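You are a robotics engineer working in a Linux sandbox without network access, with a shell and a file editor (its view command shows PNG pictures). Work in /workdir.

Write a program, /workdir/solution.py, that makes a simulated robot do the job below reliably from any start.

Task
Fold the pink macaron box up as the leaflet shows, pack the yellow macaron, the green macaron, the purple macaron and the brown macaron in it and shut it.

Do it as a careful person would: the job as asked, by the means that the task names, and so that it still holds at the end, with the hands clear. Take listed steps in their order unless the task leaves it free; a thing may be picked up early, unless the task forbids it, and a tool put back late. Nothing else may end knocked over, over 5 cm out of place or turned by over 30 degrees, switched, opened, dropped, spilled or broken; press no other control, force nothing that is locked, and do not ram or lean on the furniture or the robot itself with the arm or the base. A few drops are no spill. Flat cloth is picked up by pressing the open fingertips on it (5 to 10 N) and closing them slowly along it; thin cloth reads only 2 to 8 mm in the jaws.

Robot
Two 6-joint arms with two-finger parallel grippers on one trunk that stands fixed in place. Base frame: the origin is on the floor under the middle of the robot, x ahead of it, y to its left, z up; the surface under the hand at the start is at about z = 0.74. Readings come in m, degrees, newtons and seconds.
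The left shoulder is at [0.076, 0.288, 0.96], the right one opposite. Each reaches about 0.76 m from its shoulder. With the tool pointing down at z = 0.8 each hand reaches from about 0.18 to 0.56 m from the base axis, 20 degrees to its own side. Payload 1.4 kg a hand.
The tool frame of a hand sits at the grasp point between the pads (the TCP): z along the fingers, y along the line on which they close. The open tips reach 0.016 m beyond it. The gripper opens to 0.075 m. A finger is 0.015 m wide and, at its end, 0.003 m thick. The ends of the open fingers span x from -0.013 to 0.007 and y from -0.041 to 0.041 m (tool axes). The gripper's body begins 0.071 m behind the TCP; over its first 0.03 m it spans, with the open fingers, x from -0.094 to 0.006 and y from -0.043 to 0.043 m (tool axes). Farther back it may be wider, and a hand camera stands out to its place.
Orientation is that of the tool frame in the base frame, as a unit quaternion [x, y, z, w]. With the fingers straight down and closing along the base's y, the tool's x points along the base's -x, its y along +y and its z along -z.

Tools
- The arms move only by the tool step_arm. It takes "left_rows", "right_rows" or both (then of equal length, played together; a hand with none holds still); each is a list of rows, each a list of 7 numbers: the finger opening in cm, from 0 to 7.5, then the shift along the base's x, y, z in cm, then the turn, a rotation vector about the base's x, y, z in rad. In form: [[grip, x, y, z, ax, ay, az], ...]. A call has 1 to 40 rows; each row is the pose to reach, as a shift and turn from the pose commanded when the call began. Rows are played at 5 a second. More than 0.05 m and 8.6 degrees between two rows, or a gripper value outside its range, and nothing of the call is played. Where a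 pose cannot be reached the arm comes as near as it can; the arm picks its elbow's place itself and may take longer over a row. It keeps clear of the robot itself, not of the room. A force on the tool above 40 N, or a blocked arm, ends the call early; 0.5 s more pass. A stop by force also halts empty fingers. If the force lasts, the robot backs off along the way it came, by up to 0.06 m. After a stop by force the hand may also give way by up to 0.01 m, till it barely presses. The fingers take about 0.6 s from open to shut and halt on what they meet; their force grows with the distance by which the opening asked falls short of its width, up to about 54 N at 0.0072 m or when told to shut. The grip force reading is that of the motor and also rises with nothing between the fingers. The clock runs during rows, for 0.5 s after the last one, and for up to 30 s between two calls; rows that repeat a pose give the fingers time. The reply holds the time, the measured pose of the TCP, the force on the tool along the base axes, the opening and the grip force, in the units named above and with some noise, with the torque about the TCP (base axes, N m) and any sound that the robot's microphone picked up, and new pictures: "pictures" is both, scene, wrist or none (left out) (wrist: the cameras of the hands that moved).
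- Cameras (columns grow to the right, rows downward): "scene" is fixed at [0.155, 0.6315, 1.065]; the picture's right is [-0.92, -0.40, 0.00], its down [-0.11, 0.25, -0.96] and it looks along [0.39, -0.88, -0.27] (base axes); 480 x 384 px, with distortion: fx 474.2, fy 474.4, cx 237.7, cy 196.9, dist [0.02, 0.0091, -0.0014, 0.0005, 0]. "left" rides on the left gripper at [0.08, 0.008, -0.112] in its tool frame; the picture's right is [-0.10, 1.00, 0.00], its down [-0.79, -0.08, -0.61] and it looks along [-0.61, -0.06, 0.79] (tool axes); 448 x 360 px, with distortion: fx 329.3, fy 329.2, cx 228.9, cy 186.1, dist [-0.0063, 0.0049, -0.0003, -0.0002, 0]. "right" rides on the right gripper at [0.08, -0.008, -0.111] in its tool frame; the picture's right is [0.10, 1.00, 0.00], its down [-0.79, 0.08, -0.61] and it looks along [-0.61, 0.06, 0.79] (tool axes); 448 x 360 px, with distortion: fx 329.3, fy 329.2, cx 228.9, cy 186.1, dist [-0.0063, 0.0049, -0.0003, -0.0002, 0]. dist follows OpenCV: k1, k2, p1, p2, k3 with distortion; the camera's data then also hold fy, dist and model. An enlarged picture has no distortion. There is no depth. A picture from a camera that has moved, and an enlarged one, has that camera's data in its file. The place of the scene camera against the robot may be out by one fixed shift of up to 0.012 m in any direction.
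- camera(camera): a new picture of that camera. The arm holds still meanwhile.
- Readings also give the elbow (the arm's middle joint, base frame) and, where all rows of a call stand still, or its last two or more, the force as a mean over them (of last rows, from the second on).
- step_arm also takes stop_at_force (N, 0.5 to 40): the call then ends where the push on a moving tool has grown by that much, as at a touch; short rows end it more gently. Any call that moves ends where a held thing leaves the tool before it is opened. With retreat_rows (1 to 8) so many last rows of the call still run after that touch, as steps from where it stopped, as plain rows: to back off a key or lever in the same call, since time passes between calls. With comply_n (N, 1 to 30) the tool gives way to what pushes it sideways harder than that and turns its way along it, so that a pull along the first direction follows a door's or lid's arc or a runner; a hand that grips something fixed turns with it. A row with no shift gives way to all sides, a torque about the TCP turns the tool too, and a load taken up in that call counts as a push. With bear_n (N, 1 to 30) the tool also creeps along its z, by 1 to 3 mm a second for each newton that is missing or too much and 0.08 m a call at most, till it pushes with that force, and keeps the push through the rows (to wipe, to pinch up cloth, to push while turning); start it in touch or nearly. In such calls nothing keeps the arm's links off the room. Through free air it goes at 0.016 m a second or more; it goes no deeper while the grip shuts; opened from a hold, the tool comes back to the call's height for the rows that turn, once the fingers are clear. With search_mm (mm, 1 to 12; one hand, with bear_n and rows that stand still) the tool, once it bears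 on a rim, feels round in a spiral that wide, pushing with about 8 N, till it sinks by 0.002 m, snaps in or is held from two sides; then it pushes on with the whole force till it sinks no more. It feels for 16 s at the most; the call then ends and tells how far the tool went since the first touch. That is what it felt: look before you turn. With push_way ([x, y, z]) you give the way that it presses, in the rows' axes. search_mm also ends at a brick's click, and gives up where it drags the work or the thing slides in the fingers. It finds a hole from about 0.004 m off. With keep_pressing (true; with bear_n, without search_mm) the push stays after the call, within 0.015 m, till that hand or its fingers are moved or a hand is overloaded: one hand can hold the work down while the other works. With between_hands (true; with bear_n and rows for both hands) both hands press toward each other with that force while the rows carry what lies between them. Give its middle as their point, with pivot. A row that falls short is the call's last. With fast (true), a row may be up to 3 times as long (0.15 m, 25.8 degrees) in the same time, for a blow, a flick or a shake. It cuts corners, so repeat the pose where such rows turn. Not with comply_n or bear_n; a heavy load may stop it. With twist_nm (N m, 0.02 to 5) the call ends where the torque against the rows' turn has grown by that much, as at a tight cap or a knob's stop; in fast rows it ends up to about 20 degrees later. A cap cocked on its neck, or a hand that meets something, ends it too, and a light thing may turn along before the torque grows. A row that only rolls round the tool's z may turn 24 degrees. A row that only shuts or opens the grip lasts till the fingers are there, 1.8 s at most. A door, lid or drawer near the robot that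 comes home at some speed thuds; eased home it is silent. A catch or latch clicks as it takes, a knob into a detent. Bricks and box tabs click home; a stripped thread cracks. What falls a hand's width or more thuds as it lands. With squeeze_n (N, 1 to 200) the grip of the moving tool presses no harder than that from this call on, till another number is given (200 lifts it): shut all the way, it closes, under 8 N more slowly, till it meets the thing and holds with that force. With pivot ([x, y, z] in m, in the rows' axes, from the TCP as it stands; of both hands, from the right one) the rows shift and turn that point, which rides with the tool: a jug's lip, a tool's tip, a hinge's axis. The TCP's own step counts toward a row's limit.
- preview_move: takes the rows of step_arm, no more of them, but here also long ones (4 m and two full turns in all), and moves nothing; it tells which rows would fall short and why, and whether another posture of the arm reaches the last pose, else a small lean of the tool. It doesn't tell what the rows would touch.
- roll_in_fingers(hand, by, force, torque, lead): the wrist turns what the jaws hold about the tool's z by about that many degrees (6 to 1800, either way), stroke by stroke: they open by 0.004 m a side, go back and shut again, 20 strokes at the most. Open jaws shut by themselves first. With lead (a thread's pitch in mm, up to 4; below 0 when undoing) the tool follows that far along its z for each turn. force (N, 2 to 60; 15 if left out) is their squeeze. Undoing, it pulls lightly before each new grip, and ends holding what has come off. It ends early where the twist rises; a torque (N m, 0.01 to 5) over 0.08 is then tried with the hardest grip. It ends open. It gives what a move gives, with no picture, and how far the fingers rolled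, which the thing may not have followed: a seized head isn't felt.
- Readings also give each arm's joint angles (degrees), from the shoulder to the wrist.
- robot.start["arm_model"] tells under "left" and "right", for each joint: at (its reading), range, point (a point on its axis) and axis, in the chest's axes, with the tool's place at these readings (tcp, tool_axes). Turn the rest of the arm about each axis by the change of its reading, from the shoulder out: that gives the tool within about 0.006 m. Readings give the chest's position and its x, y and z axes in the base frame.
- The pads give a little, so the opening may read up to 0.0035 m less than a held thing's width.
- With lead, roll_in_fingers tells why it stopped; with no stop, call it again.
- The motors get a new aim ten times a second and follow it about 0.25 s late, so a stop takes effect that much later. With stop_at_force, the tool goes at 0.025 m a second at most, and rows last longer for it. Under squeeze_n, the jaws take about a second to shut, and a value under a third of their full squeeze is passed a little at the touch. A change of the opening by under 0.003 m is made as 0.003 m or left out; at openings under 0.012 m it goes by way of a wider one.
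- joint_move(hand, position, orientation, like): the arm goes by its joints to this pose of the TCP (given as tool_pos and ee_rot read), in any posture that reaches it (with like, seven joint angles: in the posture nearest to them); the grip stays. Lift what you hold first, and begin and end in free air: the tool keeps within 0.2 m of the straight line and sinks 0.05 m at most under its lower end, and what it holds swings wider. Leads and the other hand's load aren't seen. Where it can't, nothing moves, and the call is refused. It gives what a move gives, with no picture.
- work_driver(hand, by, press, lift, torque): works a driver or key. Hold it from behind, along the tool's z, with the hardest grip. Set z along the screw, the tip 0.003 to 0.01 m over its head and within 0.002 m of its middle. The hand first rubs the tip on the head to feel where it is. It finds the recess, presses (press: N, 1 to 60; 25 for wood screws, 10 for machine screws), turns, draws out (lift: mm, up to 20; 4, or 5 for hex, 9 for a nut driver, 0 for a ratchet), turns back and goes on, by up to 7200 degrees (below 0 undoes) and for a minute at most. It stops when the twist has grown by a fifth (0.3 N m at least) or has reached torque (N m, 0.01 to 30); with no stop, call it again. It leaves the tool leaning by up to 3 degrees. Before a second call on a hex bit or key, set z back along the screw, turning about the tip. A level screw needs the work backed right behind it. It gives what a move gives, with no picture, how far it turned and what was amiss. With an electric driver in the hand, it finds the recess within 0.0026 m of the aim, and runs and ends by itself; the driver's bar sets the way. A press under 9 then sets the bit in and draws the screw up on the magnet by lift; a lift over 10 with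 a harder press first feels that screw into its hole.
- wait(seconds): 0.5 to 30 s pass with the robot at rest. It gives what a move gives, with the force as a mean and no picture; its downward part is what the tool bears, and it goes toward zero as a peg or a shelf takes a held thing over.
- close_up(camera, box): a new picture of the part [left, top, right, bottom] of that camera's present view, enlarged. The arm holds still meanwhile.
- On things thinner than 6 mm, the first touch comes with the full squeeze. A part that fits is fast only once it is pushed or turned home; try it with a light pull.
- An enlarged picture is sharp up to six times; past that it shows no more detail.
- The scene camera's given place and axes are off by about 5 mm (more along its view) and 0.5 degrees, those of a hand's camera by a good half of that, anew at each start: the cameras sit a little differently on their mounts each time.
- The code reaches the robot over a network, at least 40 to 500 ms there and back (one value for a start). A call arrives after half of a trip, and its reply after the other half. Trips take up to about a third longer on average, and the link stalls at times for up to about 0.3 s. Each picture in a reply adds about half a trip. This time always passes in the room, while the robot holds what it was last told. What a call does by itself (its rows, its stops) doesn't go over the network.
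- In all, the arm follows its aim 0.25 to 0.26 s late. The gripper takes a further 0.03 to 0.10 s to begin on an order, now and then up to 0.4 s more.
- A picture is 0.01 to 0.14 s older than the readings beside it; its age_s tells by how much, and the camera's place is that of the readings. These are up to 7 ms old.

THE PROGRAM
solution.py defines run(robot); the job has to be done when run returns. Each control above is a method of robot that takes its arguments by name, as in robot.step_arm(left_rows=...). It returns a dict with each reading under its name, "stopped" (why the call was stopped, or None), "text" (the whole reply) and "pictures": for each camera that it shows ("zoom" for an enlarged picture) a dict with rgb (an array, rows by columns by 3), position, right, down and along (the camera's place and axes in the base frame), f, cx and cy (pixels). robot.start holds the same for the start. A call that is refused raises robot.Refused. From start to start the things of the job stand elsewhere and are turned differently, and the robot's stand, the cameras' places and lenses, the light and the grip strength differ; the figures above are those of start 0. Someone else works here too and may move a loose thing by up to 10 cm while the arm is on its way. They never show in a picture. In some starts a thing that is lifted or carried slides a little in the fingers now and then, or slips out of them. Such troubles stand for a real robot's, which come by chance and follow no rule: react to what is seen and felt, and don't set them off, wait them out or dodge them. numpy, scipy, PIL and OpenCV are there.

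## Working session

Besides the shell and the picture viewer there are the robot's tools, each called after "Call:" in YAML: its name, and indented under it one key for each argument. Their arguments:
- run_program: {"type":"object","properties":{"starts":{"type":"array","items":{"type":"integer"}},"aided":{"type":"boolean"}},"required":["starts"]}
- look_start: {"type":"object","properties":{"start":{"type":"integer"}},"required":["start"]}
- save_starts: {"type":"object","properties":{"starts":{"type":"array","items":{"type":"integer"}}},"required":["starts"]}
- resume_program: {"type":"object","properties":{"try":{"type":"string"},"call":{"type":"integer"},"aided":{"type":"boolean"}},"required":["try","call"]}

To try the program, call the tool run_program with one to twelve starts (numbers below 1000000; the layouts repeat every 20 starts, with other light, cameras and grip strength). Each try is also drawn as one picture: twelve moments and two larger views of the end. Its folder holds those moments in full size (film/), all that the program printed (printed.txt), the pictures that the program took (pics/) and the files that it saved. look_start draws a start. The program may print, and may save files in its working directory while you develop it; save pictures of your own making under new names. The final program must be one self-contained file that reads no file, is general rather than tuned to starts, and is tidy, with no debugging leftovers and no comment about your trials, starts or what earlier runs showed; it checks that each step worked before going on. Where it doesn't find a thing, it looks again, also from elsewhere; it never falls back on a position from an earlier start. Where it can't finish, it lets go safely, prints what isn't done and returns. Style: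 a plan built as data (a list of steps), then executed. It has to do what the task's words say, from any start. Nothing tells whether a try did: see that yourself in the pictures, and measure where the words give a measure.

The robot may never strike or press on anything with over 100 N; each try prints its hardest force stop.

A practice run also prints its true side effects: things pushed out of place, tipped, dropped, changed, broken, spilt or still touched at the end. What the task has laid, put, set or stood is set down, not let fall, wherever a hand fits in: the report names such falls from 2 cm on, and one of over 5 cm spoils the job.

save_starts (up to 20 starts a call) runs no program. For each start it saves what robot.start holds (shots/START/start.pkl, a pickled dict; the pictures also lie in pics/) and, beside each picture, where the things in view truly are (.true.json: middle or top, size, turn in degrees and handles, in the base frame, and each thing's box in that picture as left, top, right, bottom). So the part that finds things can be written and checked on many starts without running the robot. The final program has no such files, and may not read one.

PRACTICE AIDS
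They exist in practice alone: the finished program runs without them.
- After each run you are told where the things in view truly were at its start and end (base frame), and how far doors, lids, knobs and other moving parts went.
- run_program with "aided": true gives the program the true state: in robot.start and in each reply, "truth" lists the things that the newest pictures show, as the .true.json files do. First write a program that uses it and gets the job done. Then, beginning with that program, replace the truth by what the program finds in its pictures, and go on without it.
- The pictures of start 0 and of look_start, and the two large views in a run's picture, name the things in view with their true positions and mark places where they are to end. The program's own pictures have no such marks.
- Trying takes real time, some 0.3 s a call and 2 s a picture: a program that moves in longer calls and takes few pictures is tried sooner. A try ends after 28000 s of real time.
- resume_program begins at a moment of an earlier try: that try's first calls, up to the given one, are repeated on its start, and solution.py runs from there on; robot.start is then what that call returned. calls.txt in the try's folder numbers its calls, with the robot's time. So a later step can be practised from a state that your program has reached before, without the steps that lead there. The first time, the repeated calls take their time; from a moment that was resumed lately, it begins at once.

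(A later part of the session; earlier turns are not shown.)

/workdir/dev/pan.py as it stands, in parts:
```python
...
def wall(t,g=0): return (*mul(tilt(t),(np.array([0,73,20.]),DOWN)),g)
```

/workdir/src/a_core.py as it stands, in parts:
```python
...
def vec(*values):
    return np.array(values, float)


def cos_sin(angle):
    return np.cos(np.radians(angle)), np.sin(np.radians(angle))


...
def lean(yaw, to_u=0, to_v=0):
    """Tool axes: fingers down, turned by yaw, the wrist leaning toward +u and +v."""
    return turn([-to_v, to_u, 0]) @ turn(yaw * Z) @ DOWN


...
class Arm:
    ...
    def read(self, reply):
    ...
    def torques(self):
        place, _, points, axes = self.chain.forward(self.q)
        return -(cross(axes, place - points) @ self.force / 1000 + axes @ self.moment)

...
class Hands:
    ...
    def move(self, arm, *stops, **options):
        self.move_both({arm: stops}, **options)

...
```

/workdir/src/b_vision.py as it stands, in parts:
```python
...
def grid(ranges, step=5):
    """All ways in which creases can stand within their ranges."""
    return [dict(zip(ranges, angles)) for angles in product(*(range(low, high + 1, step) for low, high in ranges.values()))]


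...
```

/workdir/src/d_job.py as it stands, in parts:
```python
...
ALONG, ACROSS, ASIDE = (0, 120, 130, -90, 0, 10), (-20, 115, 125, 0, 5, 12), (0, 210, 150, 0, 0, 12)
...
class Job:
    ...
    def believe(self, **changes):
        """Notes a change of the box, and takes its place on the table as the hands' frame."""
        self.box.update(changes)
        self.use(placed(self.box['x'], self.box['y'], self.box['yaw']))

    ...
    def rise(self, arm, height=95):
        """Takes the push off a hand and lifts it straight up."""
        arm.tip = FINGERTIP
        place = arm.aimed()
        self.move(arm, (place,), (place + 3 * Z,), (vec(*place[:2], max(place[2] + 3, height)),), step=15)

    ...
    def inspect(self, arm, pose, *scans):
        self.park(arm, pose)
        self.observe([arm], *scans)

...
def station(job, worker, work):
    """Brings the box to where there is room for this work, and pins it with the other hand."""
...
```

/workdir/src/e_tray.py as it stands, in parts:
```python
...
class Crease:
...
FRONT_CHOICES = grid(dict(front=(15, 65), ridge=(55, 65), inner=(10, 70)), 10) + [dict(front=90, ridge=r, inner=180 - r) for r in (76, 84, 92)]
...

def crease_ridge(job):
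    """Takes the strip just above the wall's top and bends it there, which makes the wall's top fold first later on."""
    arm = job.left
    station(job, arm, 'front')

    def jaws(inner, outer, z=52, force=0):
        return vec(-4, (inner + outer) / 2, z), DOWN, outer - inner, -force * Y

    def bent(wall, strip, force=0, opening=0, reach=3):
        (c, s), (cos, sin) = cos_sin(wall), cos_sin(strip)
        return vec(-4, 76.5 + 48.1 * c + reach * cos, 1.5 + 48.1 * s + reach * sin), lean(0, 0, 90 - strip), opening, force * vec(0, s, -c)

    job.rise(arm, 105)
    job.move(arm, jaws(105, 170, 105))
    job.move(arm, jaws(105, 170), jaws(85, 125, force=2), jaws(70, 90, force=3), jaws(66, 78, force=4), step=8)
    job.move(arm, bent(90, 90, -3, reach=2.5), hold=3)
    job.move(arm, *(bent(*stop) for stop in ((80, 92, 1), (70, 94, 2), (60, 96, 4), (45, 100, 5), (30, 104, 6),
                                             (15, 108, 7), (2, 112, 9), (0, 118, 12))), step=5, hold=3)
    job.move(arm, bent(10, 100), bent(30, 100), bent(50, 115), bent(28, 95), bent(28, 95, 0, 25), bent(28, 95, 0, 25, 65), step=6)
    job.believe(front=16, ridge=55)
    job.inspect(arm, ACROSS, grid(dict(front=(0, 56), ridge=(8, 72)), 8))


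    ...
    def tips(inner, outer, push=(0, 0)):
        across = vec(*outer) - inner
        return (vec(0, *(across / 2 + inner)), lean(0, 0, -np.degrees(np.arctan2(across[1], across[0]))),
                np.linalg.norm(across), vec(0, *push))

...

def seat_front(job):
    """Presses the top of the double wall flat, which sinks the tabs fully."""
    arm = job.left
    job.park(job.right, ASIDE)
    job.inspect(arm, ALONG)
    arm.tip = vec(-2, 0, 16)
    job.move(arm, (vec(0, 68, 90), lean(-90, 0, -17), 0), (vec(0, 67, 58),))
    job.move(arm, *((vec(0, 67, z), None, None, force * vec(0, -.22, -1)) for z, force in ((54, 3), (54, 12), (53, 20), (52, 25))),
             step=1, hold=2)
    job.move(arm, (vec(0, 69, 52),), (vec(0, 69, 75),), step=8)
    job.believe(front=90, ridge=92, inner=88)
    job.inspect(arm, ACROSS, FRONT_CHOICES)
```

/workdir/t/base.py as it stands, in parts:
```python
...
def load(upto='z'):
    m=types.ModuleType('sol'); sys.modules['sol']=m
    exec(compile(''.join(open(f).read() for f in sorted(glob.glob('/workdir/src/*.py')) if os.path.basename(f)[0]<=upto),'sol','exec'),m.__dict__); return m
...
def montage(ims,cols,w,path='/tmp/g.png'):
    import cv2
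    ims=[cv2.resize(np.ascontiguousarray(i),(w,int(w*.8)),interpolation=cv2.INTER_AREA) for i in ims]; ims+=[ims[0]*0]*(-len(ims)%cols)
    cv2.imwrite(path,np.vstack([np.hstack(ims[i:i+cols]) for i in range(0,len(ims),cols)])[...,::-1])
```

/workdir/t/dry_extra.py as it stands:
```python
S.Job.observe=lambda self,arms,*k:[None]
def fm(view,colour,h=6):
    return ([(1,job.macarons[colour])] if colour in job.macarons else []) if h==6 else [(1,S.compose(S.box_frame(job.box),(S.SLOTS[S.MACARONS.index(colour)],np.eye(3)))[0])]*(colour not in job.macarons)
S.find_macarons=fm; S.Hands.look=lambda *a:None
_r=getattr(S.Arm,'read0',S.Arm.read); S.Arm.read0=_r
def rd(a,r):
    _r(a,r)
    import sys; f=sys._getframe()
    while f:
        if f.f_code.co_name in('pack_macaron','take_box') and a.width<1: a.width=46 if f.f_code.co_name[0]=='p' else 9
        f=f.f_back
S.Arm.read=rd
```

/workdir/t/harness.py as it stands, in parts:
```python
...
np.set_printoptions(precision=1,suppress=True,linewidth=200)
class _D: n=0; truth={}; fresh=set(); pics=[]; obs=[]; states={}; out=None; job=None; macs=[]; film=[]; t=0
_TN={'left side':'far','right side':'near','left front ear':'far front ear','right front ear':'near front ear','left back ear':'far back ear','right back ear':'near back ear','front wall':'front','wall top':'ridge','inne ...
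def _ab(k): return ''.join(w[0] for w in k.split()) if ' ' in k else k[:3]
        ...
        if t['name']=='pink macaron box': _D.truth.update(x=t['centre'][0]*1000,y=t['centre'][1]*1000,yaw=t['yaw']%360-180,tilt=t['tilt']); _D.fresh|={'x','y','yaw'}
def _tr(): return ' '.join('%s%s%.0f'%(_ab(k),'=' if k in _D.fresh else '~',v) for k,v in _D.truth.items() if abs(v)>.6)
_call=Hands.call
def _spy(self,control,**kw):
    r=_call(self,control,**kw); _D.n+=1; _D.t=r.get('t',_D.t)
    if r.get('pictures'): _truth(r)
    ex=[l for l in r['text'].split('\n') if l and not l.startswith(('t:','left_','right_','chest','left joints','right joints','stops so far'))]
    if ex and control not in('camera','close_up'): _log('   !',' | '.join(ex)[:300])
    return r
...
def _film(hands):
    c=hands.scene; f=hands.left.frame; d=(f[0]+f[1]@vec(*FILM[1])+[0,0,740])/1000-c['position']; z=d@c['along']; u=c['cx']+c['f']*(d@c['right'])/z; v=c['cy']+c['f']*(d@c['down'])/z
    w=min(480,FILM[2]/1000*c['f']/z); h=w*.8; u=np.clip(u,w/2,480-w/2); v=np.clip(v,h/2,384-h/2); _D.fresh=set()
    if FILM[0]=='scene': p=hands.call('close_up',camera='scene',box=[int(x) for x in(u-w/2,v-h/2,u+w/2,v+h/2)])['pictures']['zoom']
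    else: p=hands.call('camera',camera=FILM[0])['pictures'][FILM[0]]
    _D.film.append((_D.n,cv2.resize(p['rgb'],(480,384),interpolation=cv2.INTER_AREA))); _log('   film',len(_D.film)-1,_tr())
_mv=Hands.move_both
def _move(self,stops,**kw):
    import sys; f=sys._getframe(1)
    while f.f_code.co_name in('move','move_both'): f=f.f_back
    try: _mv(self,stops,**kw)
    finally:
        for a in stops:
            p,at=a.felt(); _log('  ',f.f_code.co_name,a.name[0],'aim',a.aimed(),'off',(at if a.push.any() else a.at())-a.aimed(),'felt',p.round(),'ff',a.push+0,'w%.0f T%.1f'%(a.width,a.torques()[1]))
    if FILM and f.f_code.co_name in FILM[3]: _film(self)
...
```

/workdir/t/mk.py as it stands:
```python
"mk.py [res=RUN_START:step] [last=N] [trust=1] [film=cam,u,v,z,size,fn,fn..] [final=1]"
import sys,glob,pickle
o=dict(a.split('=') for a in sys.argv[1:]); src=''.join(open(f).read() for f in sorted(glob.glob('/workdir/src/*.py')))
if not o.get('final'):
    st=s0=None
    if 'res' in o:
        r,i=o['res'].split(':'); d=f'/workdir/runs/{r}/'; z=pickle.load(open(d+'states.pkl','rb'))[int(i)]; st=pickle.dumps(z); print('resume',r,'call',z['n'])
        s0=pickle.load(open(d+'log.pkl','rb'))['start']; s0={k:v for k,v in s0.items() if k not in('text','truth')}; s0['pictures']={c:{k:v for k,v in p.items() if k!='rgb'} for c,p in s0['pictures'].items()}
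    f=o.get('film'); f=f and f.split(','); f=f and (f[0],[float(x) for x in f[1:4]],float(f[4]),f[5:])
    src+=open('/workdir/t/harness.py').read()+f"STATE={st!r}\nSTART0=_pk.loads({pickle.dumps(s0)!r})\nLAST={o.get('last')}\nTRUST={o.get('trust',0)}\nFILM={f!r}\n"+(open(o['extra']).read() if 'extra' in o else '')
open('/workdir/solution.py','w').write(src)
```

```bash
cd /workdir; cat dev/e22.py; sed -n 1,60p runs/056_start2/printed.txt | cut -c1-210
```

```text
def precrease(b,U=-4):
    h='L'; b.L.tip=np.array([0,0,16.]); b.locate()
    def Q(vi,vo,z,f=(0,0)): return (np.array([U,(vi+vo)/2,z]),DOWN,vo-vi,(0,*f))
    def C(fw,d,g=0,r=2.5,f=0):
        c,s=cs(fw); C,S=cs(d); return (np.array([U,76.5+48.1*c+r*C,1.5+48.1*s+r*S]),ori(0,0,90-d),g,(0,f*s,-f*c))
    b.go(L=[Q(105,170,105),Q(105,170,52),Q(85,125,52,(-2,0)),Q(70,90,52,(-3,0)),Q(66,78,52,(-4,0))],step=8); b.say('L',ang(b,h,'front'))
    b.go(L=[C(90,90,0,f=-3)],hold=3); b.say('L',ang(b,h,'front'))
    for part in(((80,92,1),(70,94,2),(60,96,4)),((45,100,5),(30,104,6)),((15,108,7),(2,112,9)),((0,118,12),)):
        b.go(L=[C(fw,d,0,3,f) for fw,d,f in part],step=5); b.say('L',ang(b,h,'front'))
    b.see((0,90,40),260)
    b.go(L=[C(10,100,0,3),C(30,100,0,3),C(50,115,0,3),C(28,95,0,3),C(28,95,25,3),C(28,95,25,65)],step=6); ang(b,h,'front'); b.see((0,90,40),260)
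def square(b):
    for s in(1,-1):
        O=ori(-90,0,28); b.L.tip=np.array([0,s*30,16.])
        b.go(L=[((s*92,40,100),O,60),((s*92,40,36),),((s*80,40,36),),((s*72,40,36),None,None,(-s*3,0,0))],step=10,hold=3); b.see((0,60,40),300)
        b.go(L=[((s*80,40,36),),((s*92,40,36),),((s*92,40,100),)],step=6); b.see((0,60,40),300)
    b.L.tip=np.array([0,0,16.])
def roll(b,U=0):
    h='L'
    def V(I,Q,f=(0,0)):
        I=np.array(I,float); Q=np.array(Q,float); d=Q-I
        return (np.r_[U,(I+Q)/2],ori(0,0,-np.degrees(np.arctan2(d[1],d[0]))),np.linalg.norm(d),(0,*f))
    b.go(L=[V((135,120),(165,85)),V((125,88),(150,30)),V((105,80),(125,14)),V((85,88),(112,25),(-1,2)),V((65,88),(96,36),(-3,1))],step=7); b.say('L',ang(b,h,'front'))
    b.go(L=[V((50,78),(80,41),(-4,0)),V((45,60),(80,41),(-2.5,-2)),V((44,42),(80,40),(-1,-4)),V((48,28),(79,28),(-1,-4)),V((53,12),(79,12),(-1,-2))],step=4,ang=5); b.say('L',ang(b,h,'front')); print('== pinch',b.n)
    b.go(L=[((U,72,13),None,0,(0,0,4))],hold=6,squeeze_n=200); b.say('L',ang(b,h,'front'))
    b.go(L=[((U,73,13),None,0,(0,0,-4))],hold=3,squeeze_n=12); b.say('L',ang(b,h,'front'))
    for z,f in((12,10),(11,16),(10,22)):
        b.go(L=[((U,73,z),None,0,(0,0,-f))],step=1,hold=3); b.say('L',ang(b,h,'front'))
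    b.go(L=[((U,73,11),None,14,(0,0,-3)),((U,73,12),None,28),((U,73,75),)],step=8); ang(b,'L','front'); b.see((0,60,40),260)
def main(b): roll(b)
    front [87.2, 6.8, 10.1]
204 104.1 L at [-10.1  74.4  54.4] off [-6.1  2.4  2.4] f [ 4.8 -5.9 -3.7] ff [ 0. -4.  0.] w 12
    front [86.7, 3.5, -0.1]
206 90.1 L at [-2.8 75.8 53.5] off [ 1.2 -0.7  1.4] f [-3.9  0.6  0. ] ff [ 0. -3.  0.] w 2
    front [56.4, 35.1, 5.9]
208 97.4 L at [ -8.4 105.6  46.2] off [-4.4  5.4  0.1] f [ 3.5 -1.7 -3.2] ff [ 0.   3.5 -2. ] w 2
    front [26.2, 72.9, 6.2]
210 105.3 L at [ -9.1 121.6  27.9] off [-5.1  4.2 -0.5] f [ 3.5 -1.8 -4.5] ff [ 0.   3.  -5.2] w 2
    front [1.8, 101.6, 9.6]
212 113.0 L at [ -9.4 126.2   8.6] off [-5.4  2.8  2.7] f [  2.8  -1.7 -11.7] ff [ 0.   0.3 -9. ] w 2
    front [-0.0, 105.2, 14.4]
214 119.6 L at [ -8.3 126.6   7.6] off [-4.3  3.4  3.5] f [  0.8  -0.9 -15.8] ff [  0.   0. -12.] w 2
   215  box 0 1 0.0 tilt 0 rbe=80 rs=80 lbe=78 rfe=79 ls=81 lfe=95 wt=105 iw=14
    front [26.0, 57.1, 6.9]
   218  box 0 1 0.0 tilt 0 rbe=80 rs=80 lbe=78 rfe=79 ls=81 fw=26 lfe=81 wt=57 iw=7
== roll 218
    front [26.0, 57.1, 6.9]
220 90.0 L at [ -3.5 114.8  47.7] off [-3.5 -0.2  0.7] f [ 0.4  0.6 -2.6] ff [0. 0. 0.] w 67
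    front [40.0, 56.9, 6.9]
222 103.8 L at [ 0.6 98.2 57.6] off [ 0.6 -0.3  1.1] f [-2.2  1.1  4.6] ff [ 0. -1.  2.] w 67
    front [65.8, 56.8, 6.9]
224 129.5 L at [-0.2 79.3 62.7] off [-0.2 -1.2  0.7] f [-0.5 -0.2  4.4] ff [ 0. -3.  1.] w 60
    front [91.8, 50.8, 6.9]
226 149.5 L at [ 2.2 62.8 57.9] off [ 2.2 -0.2 -1.6] f [-0.7 -2.6  4.7] ff [ 0. -5.  0.] w 48
    front [92.2, 51.2, 23.7]
228 167.1 L at [-2.1 59.8 52.6] off [-2.1 -1.2  2.1] f [ 2.1 -6.6 -5.1] ff [ 0. -4. -2.] w 38
    front [92.0, 40.1, 55.0]
230 187.1 L at [-3.4 60.  51.8] off [-3.4 -0.6 10.8] f [ -0.7  -6.6 -23.4] ff [ 0. -3. -4.] w 35
    front [87.6, 78.8, 66.1]
232 232.5 L at [-2.6 65.  29. ] off [-2.6  1.   1. ] f [-0.1 -0.9 -5. ] ff [ 0. -1. -4.] w 28
    front [89.6, 87.7, 73.9]
234 251.2 L at [-4.4 69.9 25.9] off [-4.4  0.9  3.9] f [  1.2  -2.  -10.1] ff [ 0.  0. -2.] w 18
    front [90.2, 75.5, 92.3]
236 258.0 L at [ 0.5 67.8 26.5] off [ 0.5 -5.2  4.5] f [-4.   2.5 -5.7] ff [0. 0. 0.] w 14
   237  box 0 1 0.2 tilt 0 rbe=80 rs=89 lbe=78 rfe=90 ls=89 fw=90 lfe=90 wt=75 iw=92
    front [90.0, 69.2, 110.8]
239 270.0 L at [-2.7 74.2 26.5] off [-2.7  1.2  4.5] f [ 0.4 -2.2 -4.2] ff [0. 0. 0.] w 8
    front [51.5, 56.6, 59.4]
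   242  box 0 2 -0.0 tilt 0 rbe=80 rs=89 lbe=78 rfe=86 ls=87 fw=52 lfe=85 wt=57 iw=59
```

```bash
cd /workdir/t; cat > sheet.py <<'E'
"sheet.py RUN [a:b] [cols]"
from base import *
import cv2
D=pickle.load(open(f'/workdir/runs/{sys.argv[1]}/log.pkl','rb')); F=list(enumerate(D['film']))
if len(sys.argv)>2: F=eval('F['+sys.argv[2]+']') if ':' in sys.argv[2] else [F[int(i)] for i in sys.argv[2].split(',')]
cols=int(sys.argv[3]) if len(sys.argv)>3 else 4; ims=[]
for i,(n,im) in F:
    im=np.clip(im*1.25,0,255).astype('u1'); cv2.putText(im,str(i),(5,35),0,1.2,(255,255,0),2); ims.append(im)
montage(ims,cols,min(480,1400//cols))
E
python3 mk.py trust=1 res=068_start25:8 last=9 film=scene,0,90,40,260,crease_ridge
```

```text
resume 068_start25 call 241
```

```bash
cd /workdir/src; python3 - <<'E'
s=open('e_tray.py').read()
a=s.index("def crease_ridge"); b=s.index("def seat_front")
s=s[:a]+'''def tips(inner, outer, push=(0, 0), u=0):
    """A stop with the left hand's fingertips at these places (v, z) on both sides of the front strip."""
    across = vec(*outer) - inner
    return (vec(u, *(across / 2 + inner)), lean(0, 0, -np.degrees(np.arctan2(across[1], across[0]))),
            np.linalg.norm(across), vec(0, *push))


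def lift_wall(job):
    """Brings the front strip between the fingers, and the outer one behind the wall."""
    station(job, job.left, 'front')
    job.rise(job.left, 105)
    job.move(job.left, tips((150, 125), (190, 85)))
    job.move(job.left, tips((125, 88), (160, 30)), tips((105, 80), (125, 14)), tips((85, 88), (112, 25), (-1, 2)), step=7)


def crease_ridge(job):
    """Takes the strip just above the wall's top and bends it there, which makes the wall's top fold first later on."""
    arm = job.left

    def bent(wall, strip, force=0, opening=0, reach=3):
        (c, s), (cos, sin) = cos_sin(wall), cos_sin(strip)
        return vec(-4, 76.5 + 48.1 * c + reach * cos, 1.5 + 48.1 * s + reach * sin), lean(0, 0, 90 - strip), opening, force * vec(0, s, -c)

    lift_wall(job)
    job.move(arm, tips((50, 72), (96, 36), (-3, 1)), tips((28, 44), (79, 42), (-4, 0), -4), step=7)
    job.move(arm, tips((60, 45), (78, 45), (-4, 0), -4), tips((66, 52), (78, 52), (-4, 2), -4), step=5)
    job.move(arm, bent(90, 90, -3, reach=2.5), hold=3)
    job.move(arm, *(bent(*stop) for stop in ((80, 92, 1), (70, 94, 2), (60, 96, 4), (45, 100, 5), (30, 104, 6),
                                             (15, 108, 7), (2, 112, 9), (0, 118, 12))), step=5, hold=3)
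    job.move(arm, bent(10, 100), bent(30, 100), bent(50, 115), bent(28, 95), bent(28, 95, 0, 25), bent(28, 95, 0, 25, 65), step=6)
    job.believe(front=26, ridge=55)
    job.inspect(arm, ACROSS, grid(dict(front=(0, 56), ridge=(8, 72)), 8))


def roll_front(job):
    """Rolls the inner wall over between the fingers, pinches the double wall and presses its tabs into their slots."""
    arm = job.left
    lift_wall(job)
    job.move(arm, tips((65, 88), (96, 36), (-3, 1)), step=7)
    job.move(arm, tips((50, 78), (80, 41), (-4, 0)), tips((45, 60), (80, 41), (-2.5, -2)), tips((44, 42), (80, 40), (-1, -4)),
             tips((48, 28), (79, 28), (-1, -4)), tips((53, 12), (79, 12), (-1, -2)), step=4, angle=5)
    job.move(arm, (vec(0, 72, 13), None, 0, 4 * Z), hold=6, squeeze_n=200)
    job.move(arm, (vec(0, 73, 13), None, 0, -4 * Z), hold=3, squeeze_n=12)
    for z, force in ((12, 10), (11, 16), (10, 22)):
        job.move(arm, (vec(0, 73, z), None, 0, -force * Z), step=1, hold=3)
    job.move(arm, (vec(0, 73, 11), None, 14, -3 * Z), (vec(0, 73, 12), None, 28), (vec(0, 73, 75),), step=8, squeeze_n=200)
    job.believe(front=90, ridge=82, inner=98)
    job.inspect(arm, ACROSS, FRONT_CHOICES)


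'''+s[b:]
open('e_tray.py','w').write(s)
E
cd ../t; python3 dry.py 5 7-13; python3 mk.py trust=1 res=068_start25:8 last=13 film=scene,0,90,40,280,crease_ridge,roll_front,seat_front,lift_wall
```

```text
LAYOUT 5 (318, 9, 6, 537) calls 68
resume 068_start25 call 241
```

Call:
resume_program:
  try: "068_start25"
  call: 241
  aided: true

```text
start 25: the program ran to its end; ended at 565 s after 56 calls; force stops 0; side effects: none; picture: runs/069_start25/film.png
truly, at the start (base frame, m): pink macaron box middle [0.318, 0.009, 0.741], turned -174.0 degrees; macaron middle [0.544, 0.131, 0.757], turned 87.0 degrees; pink macaron box inside top [0.318, 0.007, 0.743], turned -174.0 degrees; macaron middle [0.539, 0.052, 0.757], turned 127.0 degrees; macaron middle [0.535, -0.028, 0.757], turned 167.0 degrees; macaron middle [0.53, -0.108, 0.757], turned -153.0 degrees; pink macaron box back wall middle [0.327, -0.092, 0.741], turned to -0.0 degrees (shut 90.0, open 0.0); pink macaron box right back ear middle [0.232, -0.1, 0.741], turned to 0.0 degrees (shut 90.0, open 0.0); pink macaron box lid middle [0.336, -0.187, 0.741], turned to 0.0 degrees (shut 90.0, open 0.0); pink macaron box wall top middle [0.305, 0.136, 0.741], turned to -0.0 degrees (shut 90.0, open 0.0); pink macaron box inner wall middle [0.303, 0.163, 0.741], turned to 0.0 degrees (shut 90.0, open 0.0); pink macaron box left back ear middle [0.422, -0.082, 0.741], turned to 0.0 degrees (shut 90.0, open 0.0); pink macaron box front wall middle [0.308, 0.109, 0.741], turned to -0.0 degrees (shut 90.0, open 0.0); pink macaron box right lid wing middle [0.252, -0.198, 0.741], turned to 0.0 degrees (shut 90.0, open 0.0); pink macaron box right side middle [0.222, -0.001, 0.741],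 turned to -0.0 degrees (shut 90.0, open 0.0); pink macaron box right front ear middle [0.213, 0.101, 0.741], turned to -0.0 degrees (shut 90.0, open 0.0)
truly, at the end (base frame, m): pink macaron box middle [0.35, 0.021, 0.742], turned -177.0 degrees; macaron middle [0.544, 0.131, 0.757], turned 87.0 degrees; pink macaron box inside top [0.35, 0.019, 0.743], turned -177.0 degrees; macaron middle [0.539, 0.052, 0.757], turned 127.0 degrees; macaron middle [0.535, -0.028, 0.757], turned 167.0 degrees; macaron middle [0.53, -0.108, 0.757], turned -153.0 degrees; pink macaron box wall top middle [0.347, 0.094, 0.791], turned to 70.0 degrees (shut 90.0, open 0.0); pink macaron box front wall middle [0.347, 0.098, 0.766], turned to 89.7 degrees (shut 90.0, open 0.0); pink macaron box inner wall middle [0.347, 0.09, 0.768], turned to 107.8 degrees (shut 90.0, open 0.0); pink macaron box left front ear middle [0.389, 0.096, 0.766], turned to 89.6 degrees (shut 90.0, open 0.0); pink macaron box lid middle [0.36, -0.175, 0.741], turned to 0.1 degrees (shut 90.0, open 0.0); pink macaron box right side middle [0.279, 0.018, 0.766], turned to 91.0 degrees (shut 90.0, open 0.0); pink macaron box lid flap middle [0.364, -0.266, 0.742], turned to 0.1 degrees (shut 90.0, open 0.0); pink macaron box left lid wing middle [0.445, -0.174, 0.742], turned to 0.1 degrees (shut 90.0, open 0.0); pink macaron box right lid wing middle [0.274, -0.182, 0.742], turned to 0.1 degrees (shut 90.0, open 0.0); pink macaron box left side middle [0.422, 0.024, 0.766], turned to 89.7 degrees (shut 90.0, open 0.0)
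truly, parts that move: pink macaron box back wall turns from 90 (shut) to 0 (open) degrees: -0 at the start, -0 to 0.3 on the way, 0.1 at the end; pink macaron box right back ear turns from 90 (shut) to 0 (open) degrees: 0 at the start, -73.4 to 168.9 on the way, 90.9 at the end; pink macaron box lid turns from 90 (shut) to 0 (open) degrees: 0 at the start, -0.1 to 0.1 on the way, 0.1 at the end; pink macaron box wall top turns from 90 (shut) to 0 (open) degrees: -0 at the start, -0 to 107.1 on the way, 70 at the end; pink macaron box inner wall turns from 90 (shut) to 0 (open) degrees: 0 at the start, -5 to 110.9 on the way, 107.8 at the end; pink macaron box left back ear turns from 90 (shut) to 0 (open) degrees: 0 at the start, -76.1 to 167.6 on the way, 82.6 at the end; pink macaron box front wall turns from 90 (shut) to 0 (open) degrees: -0 at the start, -0.1 to 90.5 on the way, 89.7 at the end; pink macaron box right lid wing turns from 90 (shut) to 0 (open) degrees: 0 at the start, 0 to 0.1 on the way, 0.1 at the end
 | x=350 y=21 yaw=3 nbe~91 rid=70 inn=108 fbe~83 fro=90 nea=91 nfe=90 ffe=90 far~90
```

```bash
cd /workdir/runs/069_start25; cut -c1-150 log.txt | grep -v "rise\|park" | sed 's/x=[0-9]* y=[0-9]* yaw=[0-9]* //; s/nbe.91 //; s/fbe.83 //'; cd ../../t; python3 sheet.py 069_start25 : 5
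```

```text
241 == 8 crease the top of the front wall t=0
241 -- try 1
243    lift_wall l aim [  0. 170. 105.] off [-0.8  2.1 -2.6] felt [ 0. -0. -3.] ff [0. 0. 0.] w57 T0.5
244    film 0 rid=32 inn=1 fro=23 nea=91 nfe=89 ffe=88 far=89
245    lift_wall l aim [-0.  98.5 56.5] off [-1.8  0.5  2.6] felt [-0. -2.  4.] ff [ 0. -1.  2.] w68 T-0.7
246    film 1 rid=32 inn=1 fro=37 nea=91 nfe=89 ffe=88 far=89
247    crease_ridge l aim [-4.  53.5 43. ] off [-4.1 -2.2  8.2] felt [  3.  -5. -11.] ff [ 0. -4.  0.] w50 T2.9
248    film 2 rid=32 inn=1 fro=90 nea=91 nfe=90 ffe=90 far=89
249    crease_ridge l aim [-4. 72. 52.] off [ 3.3 -3.2 -0.6] felt [-3. -1.  4.] ff [ 0. -4.  2.] w11 T-0.9
250    film 3 rid=17 inn=-5 fro=89 nea=91 nfe=90 ffe=90 far=89
251    crease_ridge l aim [-4.  76.5 52.1] off [ 5.2 -1.  -0.4] felt [-5.  1.  2.] ff [ 0. -3.  0.] w3 T0.5
252    film 4 rid=9 inn=-4 fro=85 nea=91 nfe=90 ffe=89 far=89
253    crease_ridge l aim [ -4.  123.2   4.1] off [-0.3  0.6  2.3] felt [ -1.   1. -15.] ff [  0.   0. -12.] w3 T4.4
254    film 5 rid=107 inn=11 nea=91 nfe=90 ffe=88 far=89
255    crease_ridge l aim [ -4.  113.3  88.8] off [-0.6  0.5  0.3] felt [1. 0. 2.] ff [0. 0. 0.] w25 T-1.1
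256    film 6 rid=57 inn=2 fro=26 nea=91 nfe=90 ffe=88 far=89
259 OBS 0 235 0.71 x=356(349) y=17(19) yaw=4(3) fro=22(26) rid=75(57) 1s
259 == 9 set the far side upright t=506
259 -- try 1
259 == 10 set the near side upright t=506
259 -- try 1
259 == 11 roll the inner wall into its slots t=506
259 -- try 1
261    lift_wall l aim [  0. 170. 105.] off [ 0.3  1.3 -1.5] felt [ 2. -0. -1.] ff [0. 0. 0.] w57 T0.1
262    film 7 rid=57 inn=2 fro=26 nea=91 nfe=90 ffe=88 far=89
263    lift_wall l aim [-0.  98.5 56.5] off [-1.  -0.4  2.3] felt [-2.  0.  4.] ff [ 0. -1.  2.] w70 T-0.7
264    film 8 rid=57 inn=1 fro=40 nea=91 nfe=90 ffe=88 far=89
265    roll_front l aim [-0.  80.5 62. ] off [-2.2 -1.1  3.2] felt [ 1. -1.  3.] ff [ 0. -3.  1.] w60 T-0.5
266    film 9 rid=57 inn=1 fro=66 nea=91 nfe=90 ffe=88 far=89
267    roll_front l aim [-0. 66. 12.] off [-0.4 -0.1  1.7] felt [ 0. -1. -5.] ff [ 0. -1. -2.] w25 T2.1
268    film 10 rid=98 inn=57 fro=90 nea=91 nfe=90 ffe=90 far=90
269    roll_front l aim [-0. 72. 13.] off [ 5.3 -1.9  1.8] felt [-5.  2.  3.] ff [0. 0. 4.] w8 T0.3
270    film 11 rid=69 inn=111 fro=90 nea=91 nfe=90 ffe=90 far=90
271    roll_front l aim [-0. 73. 13.] off [1.8 0.6 1.5] felt [-1.  0. -4.] ff [ 0.  0. -4.] w8 T2.0
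272    film 12 rid=69 inn=111 fro=90 nea=91 nfe=90 ffe=90 far=90
273    roll_front l aim [-0. 73. 12.] off [ 1.8 -0.5  3.5] felt [ -4.   1. -18.] ff [  0.   0. -10.] w8 T7.1
274    film 13 rid=69 inn=111 fro=90 nea=91 nfe=90 ffe=90 far=90
275    roll_front l aim [-0. 73. 11.] off [-1.4  1.4  4.2] felt [ -2.  -0. -25.] ff [  0.   0. -16.] w8 T9.1
276    film 14 rid=70 inn=110 fro=90 nea=91 nfe=90 ffe=90 far=90
277    roll_front l aim [-0. 73. 10.] off [-2.5  1.6  2.7] felt [ -4.   1. -29.] ff [  0.   0. -22.] w8 T10.6
278    film 15 rid=70 inn=110 fro=90 nea=91 nfe=90 ffe=90 far=90
279    roll_front l aim [-0. 73. 75.] off [1.7 1.7 0.2] felt [-2. -0.  1.] ff [0. 0. 0.] w28 T-0.6
280    film 16 rid=70 inn=109 fro=90 nea=91 nfe=90 ffe=90 far=90
283 OBS 1 134 0.77 x=355(349) y=18(19) yaw=4(3) ffe=85(90) nea=87(91) nbe=94(91) rid=84(70) inn=96(109) 1s
283 == 12 seat the front wall t=539
283 -- try 1
288 OBS 2 220 0.77 x=356(349) y=18(19) yaw=4(3) ffe=86(90) nfe=86(90) 0s
289    seat_front l aim [ 0. 67. 58.] off [-2.2 -0.2  0.4] felt [-0.  0. -1.] ff [0. 0. 0.] w0 T0.7
290    film 17 rid=70 inn=108 fro=90 nea=91 nfe=90 ffe=90 far=90
291    seat_front l aim [ 0. 67. 52.] off [-2.3  1.3  2.5] felt [ -1.   3. -27.] ff [  0.   -5.5 -25. ] w0 T9.5
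292    film 18 rid=70 inn=108 fro=90 nea=91 nfe=90 ffe=90 far=90
293    seat_front l aim [ 0. 69. 75.] off [1.  0.6 1.2] felt [-3.  2.  2.] ff [0. 0. 0.] w0 T-0.5
294    film 19 rid=70 inn=108 fro=90 nea=91 nfe=90 ffe=90 far=90
297 OBS 3 196 0.87 x=358(350) y=20(21) yaw=4(3) nea=86(91) nbe=96 rid=84(70) inn=96(108) 1s
297 END rid=70 inn=108 fro=90 nea=91 nfe=90 ffe=90 far~90
```

View /tmp/g.png

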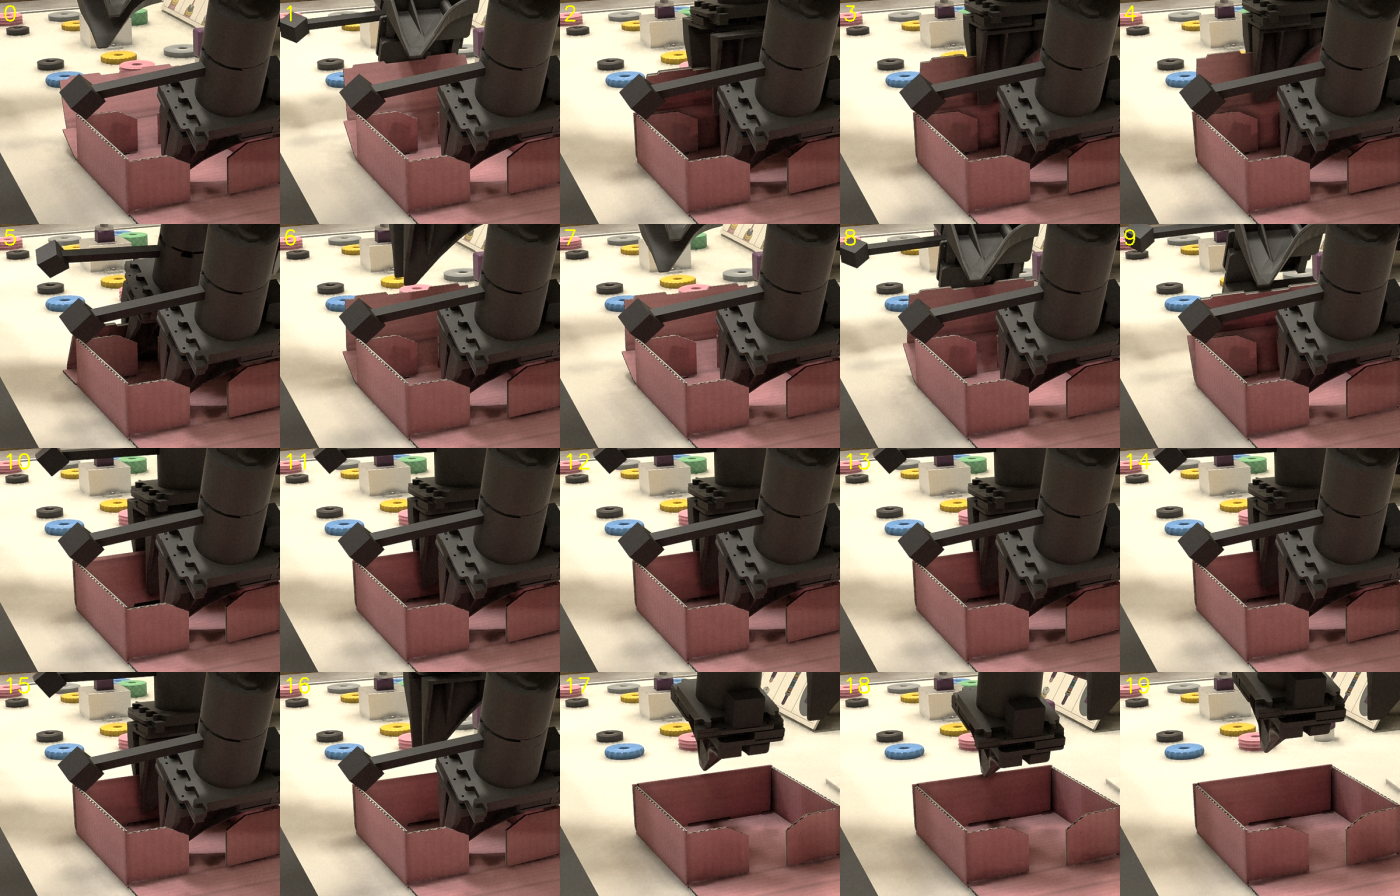

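```bash
cd /workdir/runs; for r in 057 058; do echo R$r; grep -v "^ *$" ${r}_start2/printed.txt | cut -c1-150 | head -34; done; grep -h -B3 -A3 "click" 04[2-9]*/printed.txt 05[2-4]*/printed.txt | cut -c1-140 | head -50
```

```text
R057
   220  box 0 1 0.0 tilt 0 rbe=80 rs=80 lbe=78 rfe=79 ls=90 fw=20 lfe=83 wt=57 iw=7
   222  box 0 1 0.2 tilt 0 rbe=80 rs=80 lbe=78 rfe=79 ls=87 fw=20 lfe=81 wt=57 iw=7
   224  box 0 1 0.2 tilt 0 rbe=80 rs=90 lbe=78 rfe=79 ls=87 fw=15 lfe=81 wt=57 iw=7
   226  box 0 2 -0.0 tilt 0 rbe=80 rs=90 lbe=78 rfe=79 ls=87 fw=15 lfe=81 wt=57 iw=7
    front [66.3, 56.7, 6.9]
228 129.9 L at [-0.1 79.2 63. ] off [-0.1 -1.4  1.1] f [0.  0.6 3.9] ff [ 0. -3.  1.] w 60
    front [89.7, 53.3, 6.9]
230 149.9 L at [ 0.8 64.9 58. ] off [ 0.8 -0.1 -1.5] f [-1.4 -1.5  3.8] ff [ 0. -4.  0.] w 48
    front [90.1, 63.4, 13.7]
232 167.2 L at [-4.3 59.9 52.7] off [-4.3 -2.6  2.2] f [ 4.5 -2.6 -2.2] ff [ 0.  -2.5 -2. ] w 41
    front [90.3, 86.8, 27.5]
234 204.6 L at [-3.7 62.1 40.4] off [-3.7  0.1 -0.6] f [ 3.8 -3.2 -3.1] ff [ 0. -1. -4.] w 35
    front [89.3, 97.8, 42.0]
236 229.1 L at [-4.7 66.  29.1] off [-4.7  1.5  1.1] f [ 3.5 -3.7 -8. ] ff [ 0. -1. -4.] w 29
    front [89.5, 97.5, 60.0]
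238 247.0 L at [-1.8 69.  21.7] off [-1.8  0.5  3.7] f [ -0.9  -1.7 -10.1] ff [ 0. -1. -2.] w 21
    front [89.6, 83.3, 80.6]
240 253.5 L at [ 1.3 68.1 22.4] off [ 1.3 -4.9  2.4] f [-3.2  2.4  0.5] ff [0. 0. 3.] w 17
    front [89.0, 84.0, 80.3]
242 253.3 L at [-1.8 69.9 22.5] off [-1.8 -3.1  2.5] f [-0.1 -0.2 -4.8] ff [ 0.  0. -4.] w 18
    front [88.7, 84.4, 80.1]
244 253.2 L at [-3.8 71.  22. ] off [-3.8 -2.   3. ] f [  0.4  -1.1 -17.3] ff [  0.   0. -10.] w 17
    front [88.6, 84.4, 80.3]
246 253.3 L at [-3.9 68.9 17.9] off [-3.9 -4.1  0.9] f [ -1.5  -0.  -20.6] ff [  0.   0. -16.] w 18
    front [88.6, 83.9, 81.1]
248 253.6 L at [-3.3 67.8 12.5] off [-3.3 -5.2 -1.5] f [ -1.4   1.5 -19.5] ff [  0.   0. -20.] w 20
    front [89.8, 69.6, 108.7]
   251  box 1 3 -0.2 tilt 0 rbe=80 rs=90 lbe=78 rfe=90 ls=89 fw=90 lfe=90 wt=70 iw=109
R058
    front [66.4, 56.7, 6.9]
228 130.0 L at [ 0.  79.8 62.5] off [ 0.  -0.7  0.5] f [-2.9 -1.7  3.7] ff [ 0. -3.  1.] w 60
    front [88.7, 97.3, 60.0]
230 246.0 L at [-0.5 66.4 12.4] off [-0.5  0.4  0.4] f [-0.3 -1.  -4.6] ff [ 0. -1. -2.] w 26
== pinch 230
    front [90.0, 69.4, 110.6]
232 270.0 L at [ 2.6 72.7 13.7] off [2.6 0.7 0.7] f [-3.3  1.3  5. ] ff [0. 0. 4.] w 8
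    front [90.0, 69.4, 110.6]
234 270.0 L at [ 0.4 75.  13.1] off [0.4 1.9 0.1] f [-0.6 -0.4 -0.5] ff [ 0.  0. -4.] w 8
    front [90.0, 69.5, 110.6]
236 270.1 L at [ 0.4 74.3 12.7] off [0.4 1.3 0.7] f [ -3.1   0.7 -14.1] ff [  0.   0. -10.] w 8
    front [90.0, 70.5, 109.6]
238 270.1 L at [-1.6 74.3 12.1] off [-1.6  1.3  1.1] f [ -2.6   0.2 -20.3] ff [  0.   0. -16.] w 8
    front [90.0, 73.8, 106.5]
240 270.3 L at [-5.2 75.5 11.1] off [-5.2  2.5  1.1] f [ -1.1  -0.6 -26.4] ff [  0.   0. -22.] w 9
    front [89.5, 78.6, 100.3]
   243  box 1 2 -0.0 tilt 0 rbe=80 rs=90 lbe=78 rfe=90 ls=89 fw=90 lfe=90 wt=79 iw=100
230 265.4 R at [-51.   74.3  55.4] off [-3.   3.9  0.4] f [ 2.2  1.2 -9.3] ff [  0.   0. -10.] w 0
    front [90.4, 57.2, 118.9]
232 266.5 R at [-50.6  76.   56.5] off [-2.6  5.5  2.5] f [  1.1  -0.4 -13.4] ff [  0.   0. -16.] w 0
   ! 233 heard: click, click
    front [89.6, 80.6, 99.8]
234 270.0 R at [-50.9  77.9  55.6] off [-2.9  7.4  3.6] f [  1.3  -0.  -18.3] ff [  0.   0. -22.] w 0
    front [89.6, 80.7, 99.7]
```

```bash
cd /workdir/src; tail -2 ../runs/069_start25/calls.txt | cut -c1-200; python3 - <<'E'
s=open('e_tray.py').read()
a=s.index("             tips((48, 28), (79, 28)"); b=s.index("    job.believe(front=90, ridge=82")
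s=s[:a]+'''             tips((48, 28), (79, 28), (-1, -4)), tips((53, 16), (79, 16), (-1, -2)), step=4, angle=5)
    job.move(arm, (vec(0, 72, 17), None, 0, 4 * Z), hold=6, squeeze_n=200)
    job.move(arm, (vec(0, 73, 17), None, 0, -4 * Z), hold=3, squeeze_n=12)
    for squeeze, z in ((12, 16), (10, 15), (8, 14), (7, 13), (6, 12), (5, 11), (4, 10), (3, 9)):
        job.move(arm, (vec(0, 73, z), None, 0, -12 * Z), step=1, hold=3, squeeze_n=squeeze)
    job.move(arm, (vec(0, 73, 11), None, 14, -3 * Z), (vec(0, 73, 12), None, 28), (vec(0, 73, 75),), step=8, squeeze_n=200)
'''+s[b:]
open('e_tray.py','w').write(s)
s=open('../t/harness.py').read()
s=s.replace("'w%.0f T%.1f'%(a.width,a.torques()[1]))","'w%.1f g%.0f T%.1f'%(a.width,_D.r[a.name+'_grasp_force'],a.torques()[1]))").replace("_D.n+=1; _D.t=r.get('t',_D.t)","_D.n+=1; _D.t=r.get('t',_D.t); _D.r=r if 'left_force' in r else _D.r")
s=s.replace("'%s%s%.0f'%(_ab(k),'=' if k in _D.fresh else '~',v) for k,v in _D.truth.items() if abs(v)>.6)","'%s%s%.0f'%(_ab(k),'=' if k in _D.fresh else '~',v) for k,v in _D.truth.items() if abs(v)>.6 and (full or abs(v-_D.shown.get(k,0))>.5))").replace("def _tr(): return","def _tr(full=1): return").replace("len(_D.film)-1,_tr())","len(_D.film)-1,_tr(0)); _D.shown=dict(_D.truth)").replace("class _D: n=0;","class _D: n=0; shown={}; r=None;")
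open('../t/harness.py','w').write(s)
E
cd ../t; cat > lg <<'E'
#!/bin/bash
# lg RUN [grep -v pattern]
cut -c1-190 /workdir/runs/$1*/log.txt | grep -v " rise \| park \|try 1\|${2:-zzzz}" | sed 's/\[ */[/g; s/  */ /g; s/\. / /g; s/\.\]/]/g; s/ ff \[0 0 0\]//'
E
chmod +x lg; python3 mk.py trust=1 res=069_start25:11 last=13 film=scene,0,90,40,280,roll_front,seat_front
```

```text
296 565.1 s step_arm
297 565.2 s camera
resume 069_start25 call 259
```

Call:
resume_program:
  try: "069_start25"
  call: 259
  aided: true

```text
start 25: the program ran to its end; ended at 571 s after 46 calls; force stops 0; side effects: none; picture: runs/070_start25/film.png
truly, at the start (base frame, m): pink macaron box middle [0.318, 0.009, 0.741], turned -174.0 degrees; macaron middle [0.544, 0.131, 0.757], turned 87.0 degrees; pink macaron box inside top [0.318, 0.007, 0.743], turned -174.0 degrees; macaron middle [0.539, 0.052, 0.757], turned 127.0 degrees; macaron middle [0.535, -0.028, 0.757], turned 167.0 degrees; macaron middle [0.53, -0.108, 0.757], turned -153.0 degrees; pink macaron box back wall middle [0.327, -0.092, 0.741], turned to -0.0 degrees (shut 90.0, open 0.0); pink macaron box right back ear middle [0.232, -0.1, 0.741], turned to 0.0 degrees (shut 90.0, open 0.0); pink macaron box lid middle [0.336, -0.187, 0.741], turned to 0.0 degrees (shut 90.0, open 0.0); pink macaron box wall top middle [0.305, 0.136, 0.741], turned to -0.0 degrees (shut 90.0, open 0.0); pink macaron box inner wall middle [0.303, 0.163, 0.741], turned to 0.0 degrees (shut 90.0, open 0.0); pink macaron box left back ear middle [0.422, -0.082, 0.741], turned to 0.0 degrees (shut 90.0, open 0.0); pink macaron box front wall middle [0.308, 0.109, 0.741], turned to -0.0 degrees (shut 90.0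, open 0.0); pink macaron box right lid wing middle [0.252, -0.198, 0.741], turned to 0.0 degrees (shut 90.0, open 0.0); pink macaron box right side middle [0.222, -0.001, 0.741], turned to -0.0 degrees (shut 90.0, open 0.0); pink macaron box right front ear middle [0.213, 0.101, 0.741], turned to -0.0 degrees (shut 90.0, open 0.0)
truly, at the end (base frame, m): pink macaron box middle [0.349, 0.019, 0.742], turned -177.0 degrees; macaron middle [0.544, 0.131, 0.757], turned 87.0 degrees; pink macaron box inside top [0.349, 0.017, 0.743], turned -177.0 degrees; macaron middle [0.539, 0.052, 0.757], turned 127.0 degrees; macaron middle [0.535, -0.028, 0.757], turned 167.0 degrees; macaron middle [0.53, -0.108, 0.757], turned -153.0 degrees; pink macaron box wall top middle [0.346, 0.093, 0.789], turned to 94.2 degrees (shut 90.0, open 0.0); pink macaron box front wall middle [0.346, 0.096, 0.766], turned to 89.4 degrees (shut 90.0, open 0.0); pink macaron box inner wall middle [0.346, 0.089, 0.765], turned to 84.9 degrees (shut 90.0, open 0.0); pink macaron box left front ear middle [0.388, 0.095, 0.766], turned to 89.6 degrees (shut 90.0, open 0.0); pink macaron box lid middle [0.359, -0.177, 0.741], turned to 0.0 degrees (shut 90.0, open 0.0); pink macaron box right side middle [0.278, 0.016, 0.766], turned to 90.9 degrees (shut 90.0, open 0.0); pink macaron box lid flap middle [0.363, -0.268, 0.742], turned to 0.0 degrees (shut 90.0, open 0.0); pink macaron box left lid wing middle [0.444, -0.176, 0.742], turned to 0.1 degrees (shut 90.0, open 0.0); pink macaron box right lid wing middle [0.274, -0.184, 0.742], turned to 0.1 degrees (shut 90.0, open 0.0); pink macaron box left side middle [0.421, 0.023, 0.766], turned to 89.8 degrees (shut 90.0, open 0.0)
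truly, parts that move: pink macaron box back wall turns from 90 (shut) to 0 (open) degrees: -0 at the start, -0 to 0.3 on the way, 0.1 at the end; pink macaron box right back ear turns from 90 (shut) to 0 (open) degrees: 0 at the start, 0 to 91 on the way, 90.9 at the end; pink macaron box lid turns from 90 (shut) to 0 (open) degrees: 0 at the start, -0.1 to 0.1 on the way, 0 at the end; pink macaron box wall top turns from 90 (shut) to 0 (open) degrees: -0 at the start, -0 to 107.1 on the way, 94.2 at the end; pink macaron box inner wall turns from 90 (shut) to 0 (open) degrees: 0 at the start, -5 to 109.2 on the way, 84.9 at the end; pink macaron box left back ear turns from 90 (shut) to 0 (open) degrees: 0 at the start, 0 to 82.6 on the way, 82.6 at the end; pink macaron box front wall turns from 90 (shut) to 0 (open) degrees: -0 at the start, -0.1 to 90.5 on the way, 89.4 at the end; pink macaron box right lid wing turns from 90 (shut) to 0 (open) degrees: 0 at the start, 0 to 0.1 on the way, 0.1 at the end
 | x=349 y=19 yaw=3 nbe~91 rid=94 inn=85 fbe~83 fro=89 nea=91 nfe=90 ffe=90 far~90
```

```bash
cd /workdir/t; ./lg 070
```

```text
259 == 11 roll the inner wall into its slots t=0
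261 lift_wall l aim [0 170 105] off [-0.3 1.6 -2 ] felt [-0 -0 -3] w56.7 g0 T0.5
262 lift_wall l aim [-0 98.5 56.5] off [-0.6 -0.9 2.2] felt [-2 -0 4] ff [0 -1 2] w69.8 g0 T-0.8
263 roll_front l aim [-0 80.5 62 ] off [-2.9 -0.5 3 ] felt [3 -0 3] ff [0 -3 1] w59.9 g0 T-0.8
264 film 0 x=349 y=19 yaw=3 nbe=91 rid=57 inn=1 fbe=83 fro=66 nea=91 nfe=90 ffe=88 far=89
265 roll_front l aim [-0 66 16] off [-1 0.5 1.2] felt [1 -2 -5] ff [0 -1 -2] w26.3 g1 T1.6
266 film 1 rid=98 inn=54 fro=90 ffe=90 far=90
267 roll_front l aim [-0 72 17] off [4.8 -1.5 1.2] felt [-4 2 5] ff [0 0 4] w8.5 g49 T-0.6
268 film 2 rid=71 inn=109 fro=90
269 roll_front l aim [-0 73 17] off [5 -1.7 1.5] felt [-5 2 -4] ff [0 0 -4] w9.0 g15 T2.5
270 film 3 
271 ! heard: click, click
271 roll_front l aim [-0 73 16] off [-0.9 1.2 -0.3] felt [-0 -1 -15] ff [0 0 -12] w9.4 g11 T5.5
272 film 4 rid=81 inn=100
273 roll_front l aim [-0 73 15] off [-0.5 1.4 0.1] felt [-0 -1 -14] ff [0 0 -12] w9.2 g11 T5.0
274 film 5 
275 roll_front l aim [-0 73 14] off [0 0.7 0.6] felt [-1 -0 -14] ff [0 0 -12] w9.4 g10 T5.4
276 film 6 
277 roll_front l aim [-0 73 13] off [0.5 0.6 -3.2] felt [-0 -0 -10] ff [0 0 -12] w9.4 g6 T3.9
278 film 7 rid=82 inn=98
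279 roll_front l aim [-0 73 12] off [-1.3 1.6 -3.9] felt [1 -1 -8] ff [0 0 -12] w9.4 g5 T2.8
280 film 8 
281 roll_front l aim [-0 73 11] off [1 0.1 -4.2] felt [-1 0 -8] ff [0 0 -12] w9.4 g5 T3.2
282 film 9 
283 roll_front l aim [-0 73 10] off [0.8 0.7 -3.5] felt [-1 -0 -7] ff [0 0 -12] w9.4 g5 T3.0
284 film 10 
285 roll_front l aim [-0 73 9] off [0.5 0.7 -3.4] felt [-0 0 -9] ff [0 0 -12] w9.4 g6 T3.3
286 film 11 
287 roll_front l aim [-0 73 75] off [1 3.9 -0.5] felt [-1 -1 0] w28.1 g0 T-0.6
288 film 12 inn=97
291 OBS 0 135 0.77 x=355(349) y=18(19) yaw=4(3) ffe=85(90) nea=87(91) nbe=95(91) 1s
291 == 12 seat the front wall t=545
296 OBS 1 217 0.76 x=357(349) y=18(19) yaw=4(3) ffe=86(90) nfe=86(90) 0s
297 seat_front l aim [0 67 58] off [-0.9 1.7 -0.8] felt [1 -1 -2] w0.0 g43 T0.6
298 film 13 
299 seat_front l aim [0 67 52] off [-0.5 -0.1 -0.2] felt [-1 1 -25] ff [0 -5.5 -25 ] w0.0 g44 T8.6
300 film 14 rid=95 inn=86
301 seat_front l aim [0 69 75] off [0.2 1.1 -0.7] felt [-0 0 2] w0.0 g44 T-0.9
302 film 15 rid=94 inn=85
305 OBS 2 162 0.86 x=356(349) y=17(19) yaw=4(3) nea=87(91) nbe=96 rid=76(94) inn=104(85) 1s
305 END x=349 y=19 yaw=3 nbe~91 rid=94 inn=85 fbe~83 fro=89 nea=91 nfe=90 ffe=90 far~90
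```

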